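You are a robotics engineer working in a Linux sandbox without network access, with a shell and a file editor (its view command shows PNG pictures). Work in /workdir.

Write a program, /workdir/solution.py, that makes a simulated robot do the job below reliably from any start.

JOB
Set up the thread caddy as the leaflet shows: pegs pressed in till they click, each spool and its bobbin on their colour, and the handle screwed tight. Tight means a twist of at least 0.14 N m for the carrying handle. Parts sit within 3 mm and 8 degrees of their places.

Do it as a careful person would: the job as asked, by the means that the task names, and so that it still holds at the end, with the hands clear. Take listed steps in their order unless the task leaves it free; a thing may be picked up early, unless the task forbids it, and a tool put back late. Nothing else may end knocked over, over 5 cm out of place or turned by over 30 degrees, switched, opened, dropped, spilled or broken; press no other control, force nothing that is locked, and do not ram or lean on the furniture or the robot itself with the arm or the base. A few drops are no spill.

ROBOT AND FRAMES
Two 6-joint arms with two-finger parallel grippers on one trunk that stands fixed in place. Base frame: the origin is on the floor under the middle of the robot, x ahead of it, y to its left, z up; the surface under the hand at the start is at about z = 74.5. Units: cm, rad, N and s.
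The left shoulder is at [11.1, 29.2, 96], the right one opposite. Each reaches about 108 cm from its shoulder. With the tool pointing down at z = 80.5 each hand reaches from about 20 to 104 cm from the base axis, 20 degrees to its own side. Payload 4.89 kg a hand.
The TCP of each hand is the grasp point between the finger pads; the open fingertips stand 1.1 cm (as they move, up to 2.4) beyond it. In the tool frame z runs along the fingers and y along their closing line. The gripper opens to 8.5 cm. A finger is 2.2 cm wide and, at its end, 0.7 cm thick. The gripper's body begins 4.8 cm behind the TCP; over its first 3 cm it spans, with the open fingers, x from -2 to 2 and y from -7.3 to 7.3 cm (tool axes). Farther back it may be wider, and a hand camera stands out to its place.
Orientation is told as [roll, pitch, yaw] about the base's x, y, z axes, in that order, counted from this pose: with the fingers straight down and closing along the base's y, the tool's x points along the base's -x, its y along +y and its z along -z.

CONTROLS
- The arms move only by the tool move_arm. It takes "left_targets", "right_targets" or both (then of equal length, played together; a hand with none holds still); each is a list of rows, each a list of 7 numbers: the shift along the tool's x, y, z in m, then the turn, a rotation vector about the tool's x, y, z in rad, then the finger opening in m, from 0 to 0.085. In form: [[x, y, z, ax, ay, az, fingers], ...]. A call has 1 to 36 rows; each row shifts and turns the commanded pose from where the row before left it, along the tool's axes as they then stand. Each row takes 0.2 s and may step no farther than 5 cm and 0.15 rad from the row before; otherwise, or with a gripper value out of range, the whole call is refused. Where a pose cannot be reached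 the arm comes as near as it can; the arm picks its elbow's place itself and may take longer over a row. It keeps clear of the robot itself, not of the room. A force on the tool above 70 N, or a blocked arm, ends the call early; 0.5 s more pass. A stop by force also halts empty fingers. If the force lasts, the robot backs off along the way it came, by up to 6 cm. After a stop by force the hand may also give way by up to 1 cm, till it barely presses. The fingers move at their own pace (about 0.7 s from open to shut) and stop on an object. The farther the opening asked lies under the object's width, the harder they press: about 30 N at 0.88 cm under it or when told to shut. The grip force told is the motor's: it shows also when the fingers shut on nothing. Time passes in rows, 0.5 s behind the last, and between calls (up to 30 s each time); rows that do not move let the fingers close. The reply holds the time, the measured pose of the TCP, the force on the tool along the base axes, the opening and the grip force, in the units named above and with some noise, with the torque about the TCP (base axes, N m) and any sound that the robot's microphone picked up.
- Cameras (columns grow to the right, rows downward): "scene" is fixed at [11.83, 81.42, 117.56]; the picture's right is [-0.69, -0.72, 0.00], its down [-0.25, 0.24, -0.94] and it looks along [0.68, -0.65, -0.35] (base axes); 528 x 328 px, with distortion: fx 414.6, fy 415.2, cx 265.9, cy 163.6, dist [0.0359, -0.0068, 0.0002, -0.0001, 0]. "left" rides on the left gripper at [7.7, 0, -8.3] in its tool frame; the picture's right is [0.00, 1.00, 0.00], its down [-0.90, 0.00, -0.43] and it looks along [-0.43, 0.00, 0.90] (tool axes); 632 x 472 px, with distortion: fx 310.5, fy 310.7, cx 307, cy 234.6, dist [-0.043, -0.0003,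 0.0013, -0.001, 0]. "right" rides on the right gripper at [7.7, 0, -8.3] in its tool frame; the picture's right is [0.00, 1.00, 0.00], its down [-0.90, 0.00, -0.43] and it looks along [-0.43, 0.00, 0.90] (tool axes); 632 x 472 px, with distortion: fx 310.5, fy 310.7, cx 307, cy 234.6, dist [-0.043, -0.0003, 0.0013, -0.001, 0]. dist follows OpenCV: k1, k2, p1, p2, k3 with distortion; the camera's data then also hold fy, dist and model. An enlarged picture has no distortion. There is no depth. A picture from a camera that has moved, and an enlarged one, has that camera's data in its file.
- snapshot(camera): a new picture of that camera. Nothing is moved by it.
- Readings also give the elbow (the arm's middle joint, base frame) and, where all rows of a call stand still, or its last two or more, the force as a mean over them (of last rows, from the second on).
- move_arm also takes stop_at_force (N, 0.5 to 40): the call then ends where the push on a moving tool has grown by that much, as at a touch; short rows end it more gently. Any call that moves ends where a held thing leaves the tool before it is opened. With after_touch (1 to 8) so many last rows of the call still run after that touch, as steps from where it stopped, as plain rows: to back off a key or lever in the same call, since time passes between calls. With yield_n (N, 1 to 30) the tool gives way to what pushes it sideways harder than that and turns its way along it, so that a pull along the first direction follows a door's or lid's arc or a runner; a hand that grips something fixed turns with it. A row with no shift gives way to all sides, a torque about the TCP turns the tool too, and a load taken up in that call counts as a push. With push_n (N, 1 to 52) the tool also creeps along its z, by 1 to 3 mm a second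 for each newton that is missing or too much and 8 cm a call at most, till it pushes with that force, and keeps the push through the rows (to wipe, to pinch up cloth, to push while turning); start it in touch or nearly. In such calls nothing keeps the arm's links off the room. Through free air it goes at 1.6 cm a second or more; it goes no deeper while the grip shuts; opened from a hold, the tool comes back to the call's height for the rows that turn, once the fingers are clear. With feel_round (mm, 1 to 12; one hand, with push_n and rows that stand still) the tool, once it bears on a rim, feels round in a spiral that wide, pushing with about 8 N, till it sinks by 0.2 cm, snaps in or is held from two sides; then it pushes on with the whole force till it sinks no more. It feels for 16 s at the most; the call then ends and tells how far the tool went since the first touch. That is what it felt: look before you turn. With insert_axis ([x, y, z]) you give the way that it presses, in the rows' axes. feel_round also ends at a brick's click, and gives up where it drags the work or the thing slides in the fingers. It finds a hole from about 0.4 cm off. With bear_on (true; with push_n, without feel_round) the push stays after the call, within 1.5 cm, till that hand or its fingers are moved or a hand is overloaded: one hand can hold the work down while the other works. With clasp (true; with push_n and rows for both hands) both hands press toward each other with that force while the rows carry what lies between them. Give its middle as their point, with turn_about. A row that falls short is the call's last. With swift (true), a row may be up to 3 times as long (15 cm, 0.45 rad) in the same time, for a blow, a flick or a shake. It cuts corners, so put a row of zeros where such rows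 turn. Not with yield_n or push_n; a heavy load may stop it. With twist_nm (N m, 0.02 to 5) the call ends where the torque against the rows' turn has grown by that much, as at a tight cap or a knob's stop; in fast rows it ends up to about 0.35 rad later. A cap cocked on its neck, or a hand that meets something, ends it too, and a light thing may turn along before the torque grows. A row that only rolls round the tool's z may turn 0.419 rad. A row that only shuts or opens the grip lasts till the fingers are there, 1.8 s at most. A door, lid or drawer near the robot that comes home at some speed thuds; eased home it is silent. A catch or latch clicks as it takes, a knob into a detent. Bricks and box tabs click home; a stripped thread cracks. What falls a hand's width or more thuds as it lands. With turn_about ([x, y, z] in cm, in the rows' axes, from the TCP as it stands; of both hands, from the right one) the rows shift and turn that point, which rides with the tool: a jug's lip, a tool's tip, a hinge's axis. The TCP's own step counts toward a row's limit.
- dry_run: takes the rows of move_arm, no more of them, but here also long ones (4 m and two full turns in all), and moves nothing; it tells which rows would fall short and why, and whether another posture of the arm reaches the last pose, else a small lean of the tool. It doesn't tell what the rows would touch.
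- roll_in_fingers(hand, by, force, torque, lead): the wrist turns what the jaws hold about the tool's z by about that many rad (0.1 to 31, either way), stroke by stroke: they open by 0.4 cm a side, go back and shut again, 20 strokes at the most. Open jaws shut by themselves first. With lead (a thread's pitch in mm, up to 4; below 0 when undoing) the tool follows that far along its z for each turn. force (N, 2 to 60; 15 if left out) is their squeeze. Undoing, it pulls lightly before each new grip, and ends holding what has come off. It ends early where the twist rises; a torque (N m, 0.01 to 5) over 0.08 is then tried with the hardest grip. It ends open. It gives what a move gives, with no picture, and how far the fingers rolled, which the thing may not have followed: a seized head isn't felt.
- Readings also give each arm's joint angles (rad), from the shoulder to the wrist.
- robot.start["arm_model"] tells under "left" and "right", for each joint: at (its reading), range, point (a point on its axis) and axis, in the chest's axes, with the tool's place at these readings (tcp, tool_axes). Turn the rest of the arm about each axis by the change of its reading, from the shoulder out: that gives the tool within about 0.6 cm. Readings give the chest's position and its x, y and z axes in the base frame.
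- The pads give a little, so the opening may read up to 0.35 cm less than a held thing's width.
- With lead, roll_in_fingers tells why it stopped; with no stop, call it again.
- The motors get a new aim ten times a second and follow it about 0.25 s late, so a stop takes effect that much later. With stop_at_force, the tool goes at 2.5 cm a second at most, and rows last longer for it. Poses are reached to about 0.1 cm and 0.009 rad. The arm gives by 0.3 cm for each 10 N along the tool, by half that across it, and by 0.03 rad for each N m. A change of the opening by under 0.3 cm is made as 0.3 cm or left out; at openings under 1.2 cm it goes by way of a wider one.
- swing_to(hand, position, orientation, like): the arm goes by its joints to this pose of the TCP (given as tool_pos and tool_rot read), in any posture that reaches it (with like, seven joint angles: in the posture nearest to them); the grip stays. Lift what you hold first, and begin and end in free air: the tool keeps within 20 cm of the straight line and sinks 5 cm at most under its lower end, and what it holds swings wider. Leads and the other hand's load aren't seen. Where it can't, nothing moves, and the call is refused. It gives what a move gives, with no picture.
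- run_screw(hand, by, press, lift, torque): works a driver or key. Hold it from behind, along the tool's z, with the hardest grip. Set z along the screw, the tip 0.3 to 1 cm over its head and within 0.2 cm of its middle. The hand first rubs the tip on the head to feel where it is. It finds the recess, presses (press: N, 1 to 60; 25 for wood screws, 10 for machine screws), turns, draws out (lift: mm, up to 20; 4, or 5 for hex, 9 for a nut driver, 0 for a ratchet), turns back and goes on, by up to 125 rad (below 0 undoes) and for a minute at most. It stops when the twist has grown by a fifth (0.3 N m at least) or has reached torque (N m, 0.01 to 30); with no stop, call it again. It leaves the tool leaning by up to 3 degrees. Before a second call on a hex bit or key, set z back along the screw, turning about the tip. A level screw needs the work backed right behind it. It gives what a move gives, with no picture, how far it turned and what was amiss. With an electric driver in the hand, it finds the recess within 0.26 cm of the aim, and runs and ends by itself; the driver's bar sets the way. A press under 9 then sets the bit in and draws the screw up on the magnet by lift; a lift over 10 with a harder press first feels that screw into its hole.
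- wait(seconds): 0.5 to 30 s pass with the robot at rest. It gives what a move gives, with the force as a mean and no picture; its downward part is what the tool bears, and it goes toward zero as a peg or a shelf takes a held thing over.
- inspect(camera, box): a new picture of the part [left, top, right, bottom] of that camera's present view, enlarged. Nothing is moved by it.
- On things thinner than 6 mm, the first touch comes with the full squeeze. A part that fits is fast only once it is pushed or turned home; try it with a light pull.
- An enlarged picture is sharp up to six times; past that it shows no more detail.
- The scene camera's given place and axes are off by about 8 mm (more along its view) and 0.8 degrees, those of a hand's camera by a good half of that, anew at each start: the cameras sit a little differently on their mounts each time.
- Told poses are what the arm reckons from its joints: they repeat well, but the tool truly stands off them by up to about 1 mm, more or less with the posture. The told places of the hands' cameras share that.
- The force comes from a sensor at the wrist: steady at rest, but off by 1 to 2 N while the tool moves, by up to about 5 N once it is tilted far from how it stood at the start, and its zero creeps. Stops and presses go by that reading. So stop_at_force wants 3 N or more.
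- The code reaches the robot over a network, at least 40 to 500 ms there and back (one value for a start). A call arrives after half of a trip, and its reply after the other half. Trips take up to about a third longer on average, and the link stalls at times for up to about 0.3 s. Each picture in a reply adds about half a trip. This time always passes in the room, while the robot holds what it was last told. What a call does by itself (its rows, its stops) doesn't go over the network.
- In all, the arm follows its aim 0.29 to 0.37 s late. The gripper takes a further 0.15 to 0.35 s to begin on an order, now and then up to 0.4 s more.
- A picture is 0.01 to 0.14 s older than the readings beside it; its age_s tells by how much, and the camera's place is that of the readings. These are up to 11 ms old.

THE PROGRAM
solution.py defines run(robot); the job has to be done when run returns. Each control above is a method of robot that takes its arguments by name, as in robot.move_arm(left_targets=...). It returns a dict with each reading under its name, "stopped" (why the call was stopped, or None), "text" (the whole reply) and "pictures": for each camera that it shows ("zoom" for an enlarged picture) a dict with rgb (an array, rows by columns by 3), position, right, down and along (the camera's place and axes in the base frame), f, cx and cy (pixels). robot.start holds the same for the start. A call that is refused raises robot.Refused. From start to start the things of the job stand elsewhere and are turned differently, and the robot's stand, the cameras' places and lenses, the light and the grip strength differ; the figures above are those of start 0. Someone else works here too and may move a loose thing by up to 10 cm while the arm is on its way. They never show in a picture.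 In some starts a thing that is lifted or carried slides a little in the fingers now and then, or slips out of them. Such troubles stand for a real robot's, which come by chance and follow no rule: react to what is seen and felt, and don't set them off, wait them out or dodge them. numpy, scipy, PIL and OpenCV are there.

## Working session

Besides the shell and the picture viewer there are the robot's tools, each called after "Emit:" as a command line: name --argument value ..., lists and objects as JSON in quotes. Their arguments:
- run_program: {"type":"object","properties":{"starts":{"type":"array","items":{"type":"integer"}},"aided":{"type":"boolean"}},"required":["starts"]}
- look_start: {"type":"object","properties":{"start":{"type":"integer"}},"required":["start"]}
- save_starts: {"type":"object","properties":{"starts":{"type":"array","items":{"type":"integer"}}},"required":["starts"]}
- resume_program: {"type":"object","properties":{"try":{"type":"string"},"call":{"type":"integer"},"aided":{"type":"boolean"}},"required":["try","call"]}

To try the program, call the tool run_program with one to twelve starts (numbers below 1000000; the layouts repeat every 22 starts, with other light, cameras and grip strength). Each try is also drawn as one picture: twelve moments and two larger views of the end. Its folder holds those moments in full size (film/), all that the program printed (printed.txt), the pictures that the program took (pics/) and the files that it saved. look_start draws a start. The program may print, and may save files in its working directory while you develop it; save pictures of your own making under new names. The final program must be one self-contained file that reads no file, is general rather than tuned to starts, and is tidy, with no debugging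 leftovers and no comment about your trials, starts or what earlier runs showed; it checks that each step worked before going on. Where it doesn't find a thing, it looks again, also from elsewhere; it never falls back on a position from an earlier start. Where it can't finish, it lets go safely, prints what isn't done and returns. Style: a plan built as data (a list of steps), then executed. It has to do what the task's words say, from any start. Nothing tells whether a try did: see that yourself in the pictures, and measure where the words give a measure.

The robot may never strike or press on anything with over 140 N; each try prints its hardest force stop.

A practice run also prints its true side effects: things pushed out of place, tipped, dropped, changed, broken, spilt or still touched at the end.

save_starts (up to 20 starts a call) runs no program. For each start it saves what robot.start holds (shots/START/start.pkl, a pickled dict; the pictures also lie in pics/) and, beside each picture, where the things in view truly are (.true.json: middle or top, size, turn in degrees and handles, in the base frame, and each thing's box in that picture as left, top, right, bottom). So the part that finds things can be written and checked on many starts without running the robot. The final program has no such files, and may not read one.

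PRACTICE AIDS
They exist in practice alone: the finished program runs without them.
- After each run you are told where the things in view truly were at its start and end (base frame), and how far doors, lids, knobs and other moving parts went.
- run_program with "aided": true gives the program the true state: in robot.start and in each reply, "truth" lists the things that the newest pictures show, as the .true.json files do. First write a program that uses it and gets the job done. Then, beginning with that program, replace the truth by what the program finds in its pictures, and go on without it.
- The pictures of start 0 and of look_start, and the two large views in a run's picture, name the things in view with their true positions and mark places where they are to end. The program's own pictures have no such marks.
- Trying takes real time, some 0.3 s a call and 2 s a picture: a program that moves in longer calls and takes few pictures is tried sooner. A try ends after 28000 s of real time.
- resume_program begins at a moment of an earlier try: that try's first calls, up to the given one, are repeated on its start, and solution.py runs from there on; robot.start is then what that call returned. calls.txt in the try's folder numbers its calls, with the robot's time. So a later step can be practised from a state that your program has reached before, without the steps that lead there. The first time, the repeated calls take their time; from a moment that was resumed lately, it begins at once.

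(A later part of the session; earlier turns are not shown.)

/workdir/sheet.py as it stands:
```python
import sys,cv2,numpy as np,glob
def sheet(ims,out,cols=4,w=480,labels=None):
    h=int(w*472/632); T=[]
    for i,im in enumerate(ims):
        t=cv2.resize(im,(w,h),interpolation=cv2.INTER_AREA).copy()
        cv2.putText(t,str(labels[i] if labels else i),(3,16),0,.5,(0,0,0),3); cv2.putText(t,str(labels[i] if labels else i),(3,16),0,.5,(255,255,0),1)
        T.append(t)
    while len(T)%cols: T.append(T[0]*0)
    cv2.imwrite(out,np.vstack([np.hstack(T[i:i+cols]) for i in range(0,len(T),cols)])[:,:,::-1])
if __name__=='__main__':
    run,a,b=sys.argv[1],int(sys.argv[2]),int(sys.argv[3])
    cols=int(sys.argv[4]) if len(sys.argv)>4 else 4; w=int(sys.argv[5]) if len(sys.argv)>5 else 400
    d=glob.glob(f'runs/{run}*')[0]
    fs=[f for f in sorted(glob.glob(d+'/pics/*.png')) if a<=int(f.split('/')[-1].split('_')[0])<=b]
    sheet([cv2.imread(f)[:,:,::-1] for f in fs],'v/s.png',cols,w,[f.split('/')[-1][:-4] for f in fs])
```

```bash
cd /workdir && ls && wc -l src/*.py && cat src/a_geometry.py src/b_parts.py
```

```text
build.py
cal1.py
cal_left.pkl
cal_right.pkl
dev.py
hfit.py
hg.py
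lib0.py
meas.py
montage.py
montage2.py
pics
runs
shapefit.py
shapefit2.py
shapefit3.py
shapefit4.py
sheet.py
shots
solution.py
src
start0
t1.py
t2.py
tr.py
tr2.py
v
x_survey.py
  216 src/a_geometry.py
   45 src/b_parts.py
  139 src/c_vision.py
   78 src/d_finding.py
  157 src/e_arm.py
  635 total
"""Sets up the thread caddy as its leaflet shows. Lengths are in cm, in the robot's base frame."""
import copy
import functools
import itertools
from dataclasses import dataclass, field, replace

import cv2
import numpy as np
from scipy.spatial.transform import Rotation

X, Y, Z = np.eye(3)
TABLE_Z = 74.5
MAT_Z = 75.2
COLOURS = ("red", "yellow", "green", "blue", "purple")


class Trouble(Exception):
    """A step did not work out."""


# ---------------------------------------------------------------- geometry

def unit(v):
    return v / np.maximum(np.linalg.norm(v, axis=-1, keepdims=True), 1e-9)


def turn(vector):
    return Rotation.from_rotvec(vector).as_matrix()


def angle_between(a, b):
    return float(np.arccos(np.clip(unit(a) @ unit(b), -1, 1)))


def wrapped(angle):
    return (angle + np.pi) % (2 * np.pi) - np.pi


def swing(a, b):
    """The shortest rotation that takes direction a to direction b."""
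    pivot = np.cross(a, b)
    return turn(unit(pivot if np.linalg.norm(pivot) > 1e-7 else X) * angle_between(a, b))


def spread(length, step, least=1):
    """Evenly spaced fractions of a length, about a step apart."""
    count = max(least, int(np.ceil(length / step)))
    return (np.arange(count) + 0.5) / count


class Lathe:
    """A solid of revolution about z.

    Its outline runs from the bottom outward and up, as (radius, height, paint of the following
    side, whether the corner shows as an edge).
    """

    CELL = 0.01

    def __init__(self, outline, at=(0, 0, 0)):
        self.corners = np.array([c[:2] for c in outline], float)
        self.paints = [c[2] for c in outline]
        self.rims = [c[3] for c in outline]
        self.at = np.array(at, float)
        cells = np.round(self.corners / self.CELL).astype(np.int32) + [0, 4]
        filled = np.zeros(tuple(cells.max(0)[::-1] + 5), np.uint8)
        cv2.fillPoly(filled, [cells], 1)
        self.filled = cv2.erode(filled, np.ones((5, 5), np.uint8)) > 0

    def contains(self, points):
        p = points - self.at
        row = np.clip(p[..., 2] / self.CELL + 4.5, 0, self.filled.shape[0] - 1).astype(int)
        col = np.minimum(np.hypot(p[..., 0], p[..., 1]) / self.CELL + 0.5, self.filled.shape[1] - 1)
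        return self.filled[row, col.astype(int)]

    def sides(self):
        for a, b, paint in zip(self.corners, np.roll(self.corners, -1, 0), self.paints):
            if max(a[0], b[0]) > 0:
                yield a, b, unit(np.array([b[1] - a[1], a[0] - b[0]])), paint

    def edges(self, eye, step):
        """Points and directions of the rims and of the contours that an eye there would see."""
        eye = eye - self.at
        points, directions = [], []
        for (r, h), shows in zip(self.corners, self.rims):
            if shows:
                a = 2 * np.pi * spread(2 * np.pi * r, step, 20)
                points.append(np.c_[r * np.cos(a), r * np.sin(a), np.full_like(a, h)])
                directions.append(np.c_[-np.sin(a), np.cos(a), 0 * a])
        for a, b, normal, _ in self.sides():
            if normal[0] < 0.1 or np.linalg.norm(b - a) < 0.2:
                continue
            cosine = (normal @ a - normal[1] * eye[2]) / (normal[0] * np.hypot(*eye[:2]) + 1e-9)
            if abs(cosine) < 0.97:
                r, h = (a + np.outer(spread(np.linalg.norm(b - a), step), b - a)).T
                for side in (-1, 1):
                    t = np.arctan2(eye[1], eye[0]) + side * np.arccos(cosine)
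                    points.append(np.c_[r * np.cos(t), r * np.sin(t), h])
                    along = unit(np.r_[(b - a)[0] * np.cos(t), (b - a)[0] * np.sin(t), (b - a)[1]])
                    directions.append(np.tile(along, (len(r), 1)))
        return np.concatenate(points) + self.at, np.concatenate(directions)

    def surface(self, step):
        """Points spread over the surface, and the paint at each."""
        points, paints = [], []
        for a, b, _, paint in self.sides():
            for r, h in a + np.outer(spread(np.linalg.norm(b - a), step), b - a):
                t = 2 * np.pi * spread(2 * np.pi * r, step, 4)
                points.append(np.c_[r * np.cos(t), r * np.sin(t), np.full_like(t, h)])
                paints += [paint] * len(t)
        return np.concatenate(points) + self.at, np.array(paints)


class Box:
    """A block between two values of each of x, y and z."""

    def __init__(self, xs, ys, zs, paint="wood"):
        self.low, self.high = np.sort(np.array([xs, ys, zs], float), 1).T
        self.paint = paint

    def contains(self, points):
        return ((points > self.low + 0.02) & (points < self.high - 0.02)).all(-1)

    def edges(self, eye, step):
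        """Points and directions of the edges of the top."""
        points, directions = [], []
        for along, across in ((0, 1), (1, 0)):
            size = self.high[along] - self.low[along]
            for limit in (self.low, self.high):
                line = np.tile(self.high, (len(spread(size, 2 * step)), 1))
                line[:, along] -= size * spread(size, 2 * step)
                line[:, across] = limit[across]
                points.append(line)
                directions.append(np.tile(np.eye(3)[along], (len(line), 1)))
        return np.concatenate(points), np.concatenate(directions)

    def surface(self, step):
        lines = [np.linspace(a, b, int(np.ceil((b - a) / step)) + 1) for a, b in zip(self.low, self.high)]
        grid = np.stack(np.meshgrid(*lines), -1).reshape(-1, 3)
        points = grid[~self.contains(grid)]
        return points, np.full(len(points), self.paint)


class Shape:
    """Solids that make up one rigid thing. A round part has its foot at the origin and its axis along z."""

    def __init__(self, *solids):
        self.solids = solids
        self._surfaces = {}
        points = self.surface(0.5)[0]
        self.low, self.high = points.min(0) - 0.3, points.max(0) + 0.3
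        if isinstance(solids[0], Lathe):
            self.radius, self.height = solids[0].corners.max(0)

    def surface(self, step):
        if step not in self._surfaces:
            points, paints = zip(*(s.surface(step) for s in self.solids))
            self._surfaces[step] = np.concatenate(points), np.concatenate(paints)
        return self._surfaces[step]

    def contains(self, points):
        inside = ((points > self.low) & (points < self.high)).all(-1)
        near = points[inside]
        inside[inside] = np.any([s.contains(near) for s in self.solids], 0)
        return inside


@dataclass
class Body:
    """A shape at a place, with its axes as the columns of a rotation."""

    shape: Shape
    place: np.ndarray
    axes: np.ndarray = field(default_factory=lambda: np.eye(3))
    colour: str = ""

    @property
    def axis(self):
        return self.axes[:, 2]

    @property
    def middle(self):
        return self.to_base((self.shape.low + self.shape.high) / 2)

    def to_base(self, points):
        return np.asarray(points, float) @ self.axes.T + self.place

    def to_local(self, points):
        return (np.asarray(points, float) - self.place) @ self.axes

    def moved(self, shift, rotation=np.eye(3), about=None):
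        about = self.middle if about is None else about
        return replace(self, place=about + rotation @ (self.place - about) + shift, axes=rotation @ self.axes)

    def points(self, step=0.25):
        return self.to_base(self.shape.surface(step)[0])

    def edges(self, eye, step):
        points, directions = zip(*(s.edges(self.to_local(eye), step) for s in self.shape.solids))
        return self.to_base(np.concatenate(points)), np.concatenate(directions) @ self.axes.T


def hidden(points, eye, bodies):
    """Which points the bodies hide from an eye."""
    covered = np.zeros(len(points), bool)
    rays, distances = unit(eye - points), np.linalg.norm(eye - points, axis=1)
    for body in bodies:
        size = np.linalg.norm(body.shape.high - body.shape.low) / 2
        to_body = body.middle - points
        nearest = (to_body * rays).sum(1)
        near = ~covered & ((to_body ** 2).sum(1) - nearest ** 2 < size ** 2) & (nearest > -size)
        if near.any():
            steps = np.r_[0.05, 0.1, 0.17, np.arange(0.27, min(nearest[near].max() + size, distances.min()), 0.25)]
            samples = points[near, None] + steps[:, None] * rays[near, None]
            covered[near] = body.shape.contains(body.to_local(samples)).any(1)
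    return covered


# ---------------------------------------------------------------- the kit

def reel(bore, flange, thick, thread, height, paint):
    return Shape(Lathe([(bore, 0, paint, True), (flange, 0, paint, True), (flange, thick, paint, True),
                        (thread, thick, "thread", True), (thread, height - thick, paint, True),
                        (flange, height - thick, paint, True), (flange, height, paint, True),
                        (bore, height, "hole", True)]))


def turned(paint, *corners, at=(0, 0, 0)):
    return Lathe([(r, h, paint, bool(shows)) for r, h, shows in corners], at)


def ring(at, inner):
    return turned("brown", (inner, 0, 1), (inner + 0.4, 0, 1), (inner + 0.4, 0.8, 1), (inner, 0.8, 1), at=at)


PEG = Shape(turned("brown", (0, 0, 0), (0.17, 0, 1), (0.295, 0.15, 0), (0.295, 7.65, 0), (0.17, 7.8, 1), (0, 7.8, 0)))
SPOOL = reel(0.39, 1.595, 0.4, 1.475, 4.4, "wood")
BOBBIN = reel(0.395, 1.045, 0.12, 0.965, 1.2, "metal")
PINCUSHION = Shape(Lathe([(0, 0, "brown", False), (2.49, 0, "brown", True), (2.49, 2.2, "cushion", True),
                          (2.4, 2.25, "cushion", False), (2.25, 2.9, "cushion", False), (1.75, 3.5, "cushion", False),
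                          (0.95, 3.9, "cushion", False), (0, 4.0, "cushion", False)]))
THIMBLE = Shape(turned("metal", (0.72, 0, 1), (0.97, 0, 0), (0.97, 0.25, 1), (0.89, 0.25, 1), (0.86, 1.6, 1),
                       (0.77, 2.12, 1), (0, 2.3, 0), (0, 2.0, 0), (0.65, 1.9, 0)))
TAPE = Shape(Lathe([(0, 0, "pink", False), (2.2, 0, "pink", True), (2.2, 1.83, "pink", True), (2.05, 2.0, "pink", True),
                    (0.8, 2.0, "metal", False), (0.8, 2.1, "metal", True), (0, 2.1, "metal", False)]))
HANDLE = Shape(turned("brown", (0.3, 0, 0), (1.4, 0, 1), (1.4, 1.2, 1), (0.75, 2.1, 0), (0.6, 4.9, 0), (0.8, 7.35, 0),
                      (1.6, 8.2, 0), (1.7, 9.1, 0), (1.6, 9.95, 1), (0.8, 10.5, 1), (0, 10.5, 0), (0, 1, 0), (0.3, 1, 0)))

# The caddy's frame has its origin on the mat under the green hole; x points to its back and y to its red end.
DECK, RISER = 2.0, 3.83
HOLES = {colour: np.array([0, 5.8 * (2 - i), RISER]) for i, colour in enumerate(COLOURS)}
BIG_RING, SMALL_RING = np.array([-8.4, 10.5, DECK]), np.array([-8.4, -11.0, DECK])
POST, STUD = np.array([-8.4, -4.6, DECK]), np.array([-7.8, 2.0, DECK])
CADDY = Shape(Box((-12.58, 2.9), (-14.97, 14.97), (0, DECK)), Box((-2.81, 2.81), (-14.8, 14.8), (DECK, RISER)),
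              *[turned(colour, (0.31, 0, 0), (1.99, 0, 0), (1.99, 0.02, 1), (0.31, 0.02, 1), at=hole)
                for colour, hole in HOLES.items()],
              ring(BIG_RING, 2.59), ring(SMALL_RING, 2.29),
              turned("brown", (0, 0, 0), (0.595, 0, 1), (0.595, 1.2, 1), (0.39, 1.4, 1), (0, 1.4, 0), at=POST),
              turned("metal", (0, 0, 0), (0.295, 0, 0), (0.295, 0.68, 0), (0.19, 0.8, 1), (0, 0.8, 0), at=STUD))
RACK = Shape(Box((-1.5, 1.5), (-11, 11), (0, 1.6)))
RACK_HOLES = [np.array([0, 4.5 * k, 0.3]) for k in (2, 1, 0, -1, -2)]
```

```bash
cd /workdir && cat src/c_vision.py src/d_finding.py
```

```text
# ---------------------------------------------------------------- pictures

def sample(image, pixels):
    """The image's values at these pixels, which may have any leading shape."""
    flat = pixels.reshape(-1, 2).astype(np.float32)
    width = 512
    padded = np.zeros((-(-len(flat) // width) * width or width, 2), np.float32)
    padded[:len(flat)] = flat
    values = cv2.remap(image, padded.reshape(-1, width, 2), None, cv2.INTER_LINEAR, borderMode=cv2.BORDER_REPLICATE)
    return values.reshape((-1,) + image.shape[2:])[:len(flat)].reshape(pixels.shape[:-1] + image.shape[2:])


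class View:
    """A picture with its camera. The mount is how far the camera sits off its told place and axes."""

    def __init__(self, picture, mount=np.zeros(6), blockers=(), white=np.ones(3)):
        u, _, v = np.linalg.svd(np.array([picture["right"], picture["down"], picture["along"]], float).T)
        self.told_eye, self.told_axes = np.array(picture["position"], float), u @ v
        self.focal = np.array([picture["f"], picture.get("fy", picture["f"])], float)
        self.centre = np.array([picture["cx"], picture["cy"]], float)
        self.dist = np.array(picture.get("dist", np.zeros(5)), float)
        self.rgb = picture["rgb"]
        self.size = np.array(self.rgb.shape[1::-1])
        self.blockers, self.white = list(blockers), white
        self._smoothed = {}
        self.remount(mount)

    def remount(self, mount):
        self.eye = self.told_eye + self.told_axes @ mount[:3]
        self.axes = self.told_axes @ turn(mount[3:])

    def project(self, points):
        q = (points - self.eye) @ self.axes
        u, v = np.moveaxis(np.clip(q[..., :2] / np.maximum(q[..., 2:], 1e-3), -1.8, 1.8), -1, 0)
        k1, k2, p1, p2, k3 = self.dist
        r2 = u * u + v * v
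        radial = 1 + r2 * (k1 + r2 * (k2 + r2 * k3))
        return self.centre + self.focal * np.stack([u * radial + 2 * p1 * u * v + p2 * (r2 + 2 * u * u),
                                                    v * radial + 2 * p2 * u * v + p1 * (r2 + 2 * v * v)], -1)

    def rays(self, pixels):
        flat = (np.reshape(pixels, (-1, 1, 2)) - self.centre) / self.focal
        ideal = cv2.undistortPoints(flat, np.eye(3), self.dist).reshape(-1, 2)
        return unit(np.c_[ideal, np.ones(len(ideal))] @ self.axes.T)

    def on_level(self, pixels, height):
        rays = self.rays(pixels)
        return self.eye + rays * ((height - self.eye[2]) / np.minimum(rays[:, 2], -0.05))[:, None]

    def frames(self, points, margin=3):
        pixels = self.project(points)
        return ((pixels > margin) & (pixels < self.size - 1 - margin)).all(-1)

    def shows(self, points, bodies=()):
        seen = self.frames(points)
        seen[seen] = ~hidden(points[seen], self.eye, list(bodies) + self.blockers)
        return seen

    def pixel_size(self, point):
        return float((point - self.eye) @ self.axes[:, 2] / self.focal[0])

    def smoothed(self, sigma):
        """The picture, white balanced and blurred by about so many pixels."""
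        sigma = 2 ** (round(2 * np.log2(max(sigma, 0.5))) / 2)
        if sigma not in self._smoothed:
            self._smoothed[sigma] = cv2.GaussianBlur((self.rgb / self.white).astype(np.float32), (0, 0), sigma)
        return self._smoothed[sigma]


@dataclass
class Edges:
    """Model edge points, the directions across them, and how far off the picture's edges lie."""

    points: np.ndarray
    across: np.ndarray
    offsets: np.ndarray
    weights: np.ndarray


def match_edges(view, points, directions, reach):
    """Looks across each model edge point, up to the reach, for the likeliest edge in the picture."""
    across = unit(np.cross(directions, points - view.eye))
    pixel = view.pixel_size(points.mean(0))
    reach = max(reach, 2.5 * pixel)
    step = max(0.7 * pixel, reach / 12)
    offsets = step * np.arange(-int(reach / step) - 2, int(reach / step) + 3)
    image = view.smoothed(max(0.8, 0.7 * step / pixel))
    line = points[:, None] + offsets[:, None] * across[:, None]
    profile = sum(sample(image, view.project(line + k * step * directions[:, None])) for k in (-1.5, 0, 1.5)) / 3
    slope = np.linalg.norm(profile[:, 2:] - profile[:, :-2], axis=2)
    before, here, after = slope[:, :-2], slope[:, 1:-1], slope[:, 2:]
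    strength = here ** 2 / (here ** 2 + 8.0 ** 2) * ((here >= before) & (here > after))
    best = (strength * here ** 0.25 * np.exp(-(offsets[2:-2] / reach) ** 2)).argmax(1)
    at = np.arange(len(points)), best
    fine = 0.5 * (before - after)[at] / np.minimum((before - 2 * here + after)[at], -1e-6)
    return Edges(points, across, offsets[2:-2][best] + step * np.clip(fine, -1, 1), strength[at])


def seen_edges(body, view, others, step):
    points, directions = body.edges(view.eye, step)
    seen = view.shows(points, [body] + list(others))
    seen &= np.linalg.norm(np.cross(directions, unit(points - view.eye)), axis=1) > 0.2
    return points[seen], directions[seen]


def robust_solve(rows, offsets, weights, scale, so_far, spreads):
    """The small change that best explains the offsets, with the total change held near zero by its spreads."""
    change = np.zeros(rows.shape[1])
    weights = weights * min(1.0, 40 / max(weights.sum(), 1e-6)) / max(0.015, scale / 2) ** 2
    for width in (3 * scale, 2 * scale, scale, scale):
        w = weights / (1 + ((offsets - rows @ change) / width) ** 2) ** 2
        change = np.linalg.solve(rows.T @ (rows * w[:, None]) + np.diag(spreads ** -2.0),
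                                 rows.T @ (w * offsets) - so_far / spreads ** 2)
    return change


def fit(body, views, others, spreads, reaches=(0.25, 0.15, 0.08, 0.05, 0.04), frame=np.eye(3), step=0.2):
    """Moves a body until its edges lie on those of the pictures.

    The spreads say how far it may shift along and turn about the frame's axes. Gives the body and the
    share of its visible edges that the pictures bear out.
    """
    spreads, so_far, support = np.array(spreads, float), np.zeros(6), 0.0
    for reach in reaches:
        outlines = [(view, *seen_edges(body, view, others, step)) for view in views]
        found = [match_edges(*outline, reach) for outline in outlines if len(outline[1]) >= 8]
        if not found:
            return body, 0.0
        rows = np.concatenate([np.c_[e.across @ frame, np.cross(e.points - body.middle, e.across) @ frame]
                               for e in found])
        offsets, weights = np.concatenate([e.offsets for e in found]), np.concatenate([e.weights for e in found])
        scale = max(reach / 2, 0.6 * min(view.pixel_size(body.middle) for view in views))
        change = robust_solve(rows, offsets, weights, scale, so_far, spreads)
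        so_far += change
        body = body.moved(frame @ change[:3], turn(frame @ change[3:]))
        support = float(np.mean(weights * (np.abs(offsets - rows @ change) < 1.5 * scale)))
    return body, support


# ---------------------------------------------------------------- finding things

GREY = 120.0


def ramp(values, low, high):
    return np.clip((values - low) / (high - low), 0, 1)


def guess_white(rgb):
    """The gains that make a picture's large grey areas neutral and of a set brightness."""
    pixels = rgb[::4, ::4].reshape(-1, 3).astype(float)
    top = pixels.max(1)
    grey = pixels[(top > 60) & (top < 185) & (np.ptp(pixels, axis=1) < 0.27 * top)]
    return np.median(grey, 0) / GREY if len(grey) > 200 else np.ones(3)


def paint_maps(image):
    """For each paint, how much each pixel of a white balanced image looks like it, from 0 to 1."""
    hue, saturation, value = np.moveaxis(cv2.cvtColor(image, cv2.COLOR_RGB2HSV), -1, 0)

    def hues(low, high, soft=8):
        return ramp(np.abs((hue - (low + high) / 2 + 180) % 360 - 180), (high - low) / 2 + soft, (high - low) / 2)

    lit = ramp(value * saturation, 8, 20)
    return {"red": hues(-15, 8, 6) * ramp(saturation, 0.4, 0.55) * lit,
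            "yellow": hues(45, 65, 5) * ramp(saturation, 0.35, 0.55) * lit,
            "green": hues(90, 160, 15) * ramp(saturation, 0.2, 0.35) * lit,
            "blue": hues(200, 232) * ramp(saturation, 0.2, 0.35) * lit,
            "purple": hues(255, 290) * ramp(saturation, 0.2, 0.35) * lit}


def blobs(view, likeness, height, least):
    """The places and areas, on the level at this height, of the patches of a paint."""
    _, _, stats, centres = cv2.connectedComponentsWithStats((likeness > 0.5).astype(np.uint8))
    if len(centres) < 2:
        return []
    places = view.on_level(centres[1:], height)
    sides = [view.on_level(centres[1:] + step, height) - places for step in np.eye(2)]
    areas = stats[1:, cv2.CC_STAT_AREA] * np.linalg.norm(np.cross(*sides), axis=1)
    return [(place, area) for place, area in zip(places, areas) if area >= least]


def spot_caddy(view):
    """The caddy as the row of coloured discs in this view places it, or None."""
    paints = paint_maps(view.smoothed(1))
    discs = [(HOLES[colour], place) for colour in COLOURS if colour != "yellow"
             for place, area in blobs(view, paints[colour], MAT_Z + RISER, 8.5) if area < 16]
    best = None
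    for (hole_a, a), (hole_b, b) in itertools.combinations(discs, 2):
        if abs(np.linalg.norm(a - b) - (hole_a - hole_b)[1]) > 0.9 or hole_a[1] == hole_b[1]:
            continue
        axes = turn(np.arctan2(b[0] - a[0], a[1] - b[1]) * Z)
        caddy = Body(CADDY, (a + b - axes @ (hole_a + hole_b)) / 2, axes)
        if sum(np.linalg.norm(caddy.to_base(hole) - place) < 0.6 for hole, place in discs) >= 3:
            caddy, support = fit(caddy, [view], [], (1, 1, 1, 0.02, 0.02, 0.1), (0.6, 0.4, 0.3, 0.2, 0.15, 0.1), step=0.4)
            if support > (best[0] if best else 0.35):
                best = support, caddy


def solve_mount(sightings):
    """How the camera sits on its mount, and where the caddy stands, from (view, caddy as it shows there)."""
    marks = np.array([HOLES["red"], HOLES["purple"], BIG_RING, SMALL_RING])
    first = sightings[0][1]
    caddy = Body(CADDY, np.r_[first.place[:2], MAT_Z], turn(np.arctan2(first.axes[1, 0], first.axes[0, 0]) * Z))
    rows, offsets = [np.diag([0.04] * 3 + [3.0] * 3 + [1e-4] * 3)], [np.zeros(9)]
    for view, seen in sightings:
        for true, shown in zip(caddy.to_base(marks), seen.to_base(marks)):
            turning = np.cross(view.told_axes.T, shown - view.told_eye).T
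            rows.append(np.c_[view.told_axes, turning, -X, -Y, -np.cross(Z, true - caddy.place)])
            offsets.append(true - shown)
    rows, offsets = np.concatenate(rows), np.concatenate(offsets)
    solution = np.linalg.lstsq(rows, offsets, rcond=None)[0]
    error = np.sqrt(np.mean((rows @ solution - offsets)[9:] ** 2))
    return solution[:6], caddy.moved(np.r_[solution[6:8], 0], turn(solution[8] * Z), caddy.place), error
```

```bash
cd /workdir && cat src/e_arm.py x_survey.py dev.py build.py
```

```text
# ---------------------------------------------------------------- arms

TOOL_DOWN = np.diag([-1.0, 1.0, -1.0])
CAMERA_PLACE = np.array([7.7, 0, -8.3])
WIDE_OPEN = 8.5


@dataclass
class Pose:
    place: np.ndarray
    axes: np.ndarray

    def shifted(self, shift):
        return Pose(self.place + shift, self.axes)

    @property
    def yaw(self):
        return float(np.arctan2(-self.axes[0, 1], self.axes[1, 1]))


def tool_axes(yaw, lean):
    """The tool with a level closing line. A positive lean points the fingers away from the camera's side."""
    return turn(yaw * Z) @ turn(-lean * Y) @ TOOL_DOWN


def fingertip(gap):
    """How far the fingertips stand beyond the TCP at this opening."""
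    return float(np.sqrt(5.75 ** 2 - (gap / 2 - 0.55) ** 2) - 3.3)


def hand_shape(gap):
    return _hand_shape(round(float(gap) * 20) / 20)


@functools.lru_cache(maxsize=None)
def _hand_shape(gap):
    half, tip = gap / 2, fingertip(gap)
    blocks = [Box((-2, 2), (-3, 3), (-8.5, -4.8)), Box((-5.4, 3.6), (-3.6, 3.6), (-14, -8)),
              Box((3.6, 9.7), (-1.4, 1.4), (-12, -9.3)), Box((6.9, 9.5), (-1.4, 1.4), (-9.3, -8.4))]
    for side in (-1, 1):
        def finger(width, inner, outer, back, front):
            blocks.append(Box((-width, width), (side * inner, side * outer), (tip - back, tip - front)))
        finger(1.1, half, half + 0.75, 3.75, 0)
        finger(0.9, half + 0.7, half + 1.4, 4.2, 0.65)
        finger(2.0, half, half + 1.4, 6, 3.9)
        for k in range(3):
            finger(1.4, half, np.interp(k, (-0.7, 2), (half + 3.2, 7.3)), 11 if k == 2 else 5.4 + 1.3 * k, 4.1 + 1.3 * k)
    return Shape(*blocks)


class Arm:
    """One arm: its readings, its reach, its camera and its plain moves."""

    def __init__(self, robot, side):
        self.robot, self.side = robot, side
        self.sign = 1 if side == "left" else -1
        self.mount, self.white = np.zeros(6), np.ones(3)
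        model = robot.start["arm_model"][side]
        points, axes = np.array(model["point"]), np.array(model["axis"])
        self.root = points[0] + robot.start["chest position"]
        self.span = sum(np.linalg.norm(np.cross(points[b] - points[a], axes[1])) for a, b in ((1, 3), (3, 4)))
        self.sideways = (model["tcp"] - points[0]) @ axes[1]
        self.wrist_link = abs((points[6] - points[5]) @ axes[5])
        self.tool_length = abs((model["tcp"] - points[5]) @ axes[6])
        self.camera = View(robot.start["pictures"][side])
        self.read(robot.start)
        self.camera_axes = self.pose.axes.T @ self.camera.told_axes
        self.opening = WIDE_OPEN

    def read(self, reply):
        tilt = Rotation.from_euler("xyz", reply[f"{self.side}_tool_rot"]).as_matrix()
        self.pose = Pose(np.array(reply[f"{self.side}_tool_pos"], float), tilt @ TOOL_DOWN)
        self.gap = reply[f"{self.side}_finger_gap"]
        self.force = np.array(reply[f"{self.side}_ft_force"], float)
        self.moment = np.array(reply[f"{self.side}_moment"], float)
        return reply

    def posture(self, pose):
        """For a pose: the spare reach, the wrist's roll and side bend, the arm's heading and its two wrist joints."""
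        tool = pose.axes[:, 2]
        wrist = pose.place - self.tool_length * tool
        out = wrist - self.root
        heading = np.arctan2(out[1], out[0]) - np.arcsin(np.clip(self.sideways / np.hypot(*out[:2]), -1, 1))
        across = np.array([-np.sin(heading), np.cos(heading), 0])
        link = unit(np.cross(tool, across))
        inner = wrist - self.wrist_link * link
        spare = self.span - np.linalg.norm(np.cross(inner - self.root, across))
        roll = np.arctan2(np.cross(pose.axes[:, 0], -link) @ tool, pose.axes[:, 0] @ -link)
        return spare, roll, np.arcsin(abs(tool @ across)), heading, (wrist, inner, inner - self.sideways * across)

    def reaches(self, pose, spare=1.5):
        left, roll, bend, _, _ = self.posture(pose)
        return spare < left < 55 and abs(roll) < 2.9 and bend < 1.2

    def between(self, a, b, pace, swivel=0.14):
        """Poses from a to b along a straight line, turning the way that the wrist's range allows."""
        (_, roll_a, _, heading_a, _), (_, roll_b, _, heading_b, _) = self.posture(a), self.posture(b)
        allowed = roll_b - roll_a + heading_b - heading_a
        yaw = allowed + wrapped(b.yaw - a.yaw - allowed)
        rest = Rotation.from_matrix(turn(-yaw * Z) @ b.axes @ a.axes.T).as_rotvec()
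        count = int(np.ceil(max(np.linalg.norm(b.place - a.place) / pace,
                                np.linalg.norm(rest + yaw * Z) / swivel, 1e-3)))
        return [Pose(a.place + t * (b.place - a.place), turn(t * yaw * Z) @ turn(t * rest) @ a.axes)
                for t in np.arange(1, count + 1) / count]

    def play(self, rows, **options):
        rows = [[float(x) for x in row] + [self.opening / 100] for row in rows]
        return self.read(self.robot.move_arm(**{f"{self.side}_targets": rows}, **options))

    def move(self, *goals, pace=4.0, **options):
        """Passes through the goals in straight lines. Gives the last reply, which tells of any stop."""
        path = [self.pose]
        for goal in goals:
            path += self.between(path[-1], goal, pace)
        rows = [np.r_[(b.place - a.place) @ a.axes / 100, Rotation.from_matrix(a.axes.T @ b.axes).as_rotvec()]
                for a, b in zip(path, path[1:])]
        for first in range(0, len(rows), 36):
            reply = self.play(rows[first:first + 36], **options)
            if reply["stopped"]:
                break
        return reply

    def set_fingers(self, opening):
        self.opening = float(np.clip(opening, 0, WIDE_OPEN))
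        return self.play([np.zeros(6)] * 3)

    def hand(self, pose=None, gap=None):
        pose = pose or self.pose
        return Body(hand_shape(self.gap if gap is None else gap), pose.place, pose.axes)

    def camera_at(self, pose, gap=None):
        """What the camera's view would be at this pose, without a picture."""
        view = copy.copy(self.camera)
        view.told_eye, view.told_axes = pose.place + pose.axes @ CAMERA_PLACE, pose.axes @ self.camera_axes
        view.blockers = [self.hand(pose, gap)]
        view.remount(self.mount)
        return view

    def picture(self, target=None, width=None):
        """A new picture: the whole view, or an enlarged one that is so wide at the target."""
        if target is None:
            taken = self.robot.snapshot(camera=self.side)["pictures"][self.side]
        else:
            camera = self.camera_at(self.pose)
            half = np.minimum(width / camera.pixel_size(target), camera.size[0]) * camera.size / camera.size[0] / 2
            centre = np.clip(camera.project(target), half, camera.size - half)
            box = [int(round(x)) for x in np.r_[centre - half, centre + half]]
            taken = self.robot.inspect(camera=self.side, box=box)["pictures"]["zoom"]
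        return View(taken, self.mount, [self.hand()], self.white)

    def aimed_at(self, target, yaw, slant, distance, above_axis=0.1):
        """The pose from which the camera sees the target at this slant from straight down."""
        axes = tool_axes(yaw, slant + above_axis - angle_between(self.camera_axes[:, 2], Z))
        eye = target - distance * (turn(yaw * Z) @ [np.sin(slant), 0, -np.cos(slant)])
        return Pose(eye - axes @ CAMERA_PLACE, axes)
import pickle
def run(robot):
    arms={s:Arm(robot,s) for s in('left','right')}
    caddy=None
    for s,a in arms.items():
        pic=robot.start['pictures'][s]; a.white=guess_white(pic['rgb'])
        caddy=caddy or spot_caddy(View(pic,white=a.white,blockers=[a.hand()]))
    park={s:Pose(np.array([42,a.sign*52,110.]),TOOL_DOWN) for s,a in arms.items()}
    print('start',caddy is not None)
    arms['left'].move(park['left'])
    for y in (0,-15,15):
        if caddy is None:
            a=arms['right']; a.move(Pose(np.array([62,y,108.]),TOOL_DOWN)); v=a.picture(); a.white=v.white=guess_white(v.rgb); caddy=spot_caddy(v)
    out={'truth':robot.start.get('truth'),'start':{k:v for k,v in robot.start.items()}}
    for s in('right','left'):
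        a=arms[s]; yaw=np.arctan2(caddy.axes[1,0],caddy.axes[0,0])
        target=caddy.to_base([-4,3*a.sign,3]); head=a.posture(Pose(target,TOOL_DOWN))[3]
        for lean in np.arange(.05,.9,.05):
            R=tool_axes(head,lean); base=Pose(target-15*R[:,2],R)
            if a.reaches(base,3): break
        poses=[Pose(base.place,R@turn(k*Z)) for k in(1.3,0,-1.3)]+[Pose(base.place+caddy.axes@[-5,9*a.sign,5],tool_axes(yaw,lean))]
        sight=[]; cal=[]
        a.move(Pose(np.r_[base.place[:2]-caddy.axes[:2,0]*6,101],poses[0].axes))
        for p in poses:
            a.move(p); v=a.picture(); a.white=v.white=guess_white(v.rgb); c=spot_caddy(v); cal.append((v.__dict__.copy(),a.pose.place,a.pose.axes))
            if c is not None: sight.append((v,c))
        a.mount,caddy,err=solve_mount(sight); print(s,len(sight),a.mount.round(4),caddy.place.round(2),round(np.arctan2(caddy.axes[1,0],caddy.axes[0,0]),4),round(err,3),round(lean,2))
        tiles=[]
        for x,y in((0,14),(-18,14),(-18,40),(0,40)):
            t=caddy.to_base([x,y*a.sign,0])
            for slant in np.arange(.45,1,.05):
                p=a.aimed_at(t,yaw,slant,40,.21)
                if a.reaches(p): break
            a.move(p); v=a.picture(t,40); tiles.append((v.__dict__.copy(),a.pose.place,a.pose.axes))
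        for d,_,_ in cal+tiles: d.pop('blockers'); d['_smoothed']={}
        out[s]=dict(mount=a.mount,caddy=(caddy.place,caddy.axes),cal=cal,tiles=tiles)
        a.move(park[s])
    pickle.dump(out,open('survey.pkl','wb'))
import glob,pickle,numpy as np,cv2,sys,json
def source(): return ''.join(open(f).read() for f in sorted(glob.glob('/workdir/src/*.py')))
exec(compile(source(),'built','exec'),globals())
from sheet import sheet
def draw(view,bodies,others=(),im=None,col=(0,255,255),step=.1,scale=1):
    im=view.rgb.copy() if im is None else im
    for b in bodies:
        P,_=seen_edges(b,view,[o for o in list(bodies)+list(others) if o is not b],step)
        for u in (view.project(P)+.5)*scale-.5: cv2.circle(im,(int(round(u[0]*8)),int(round(u[1]*8))),8,col,-1,cv2.LINE_AA,3)
    return im
import sys,glob
s=''.join(open(f).read() for f in sorted(glob.glob('/workdir/src/*.py')))
for x in sys.argv[1:]: s+='\n\n'+open(x).read()
open('/workdir/solution.py','w').write(s); compile(s,'solution.py','exec'); print(len(s.splitlines()),'lines')
```

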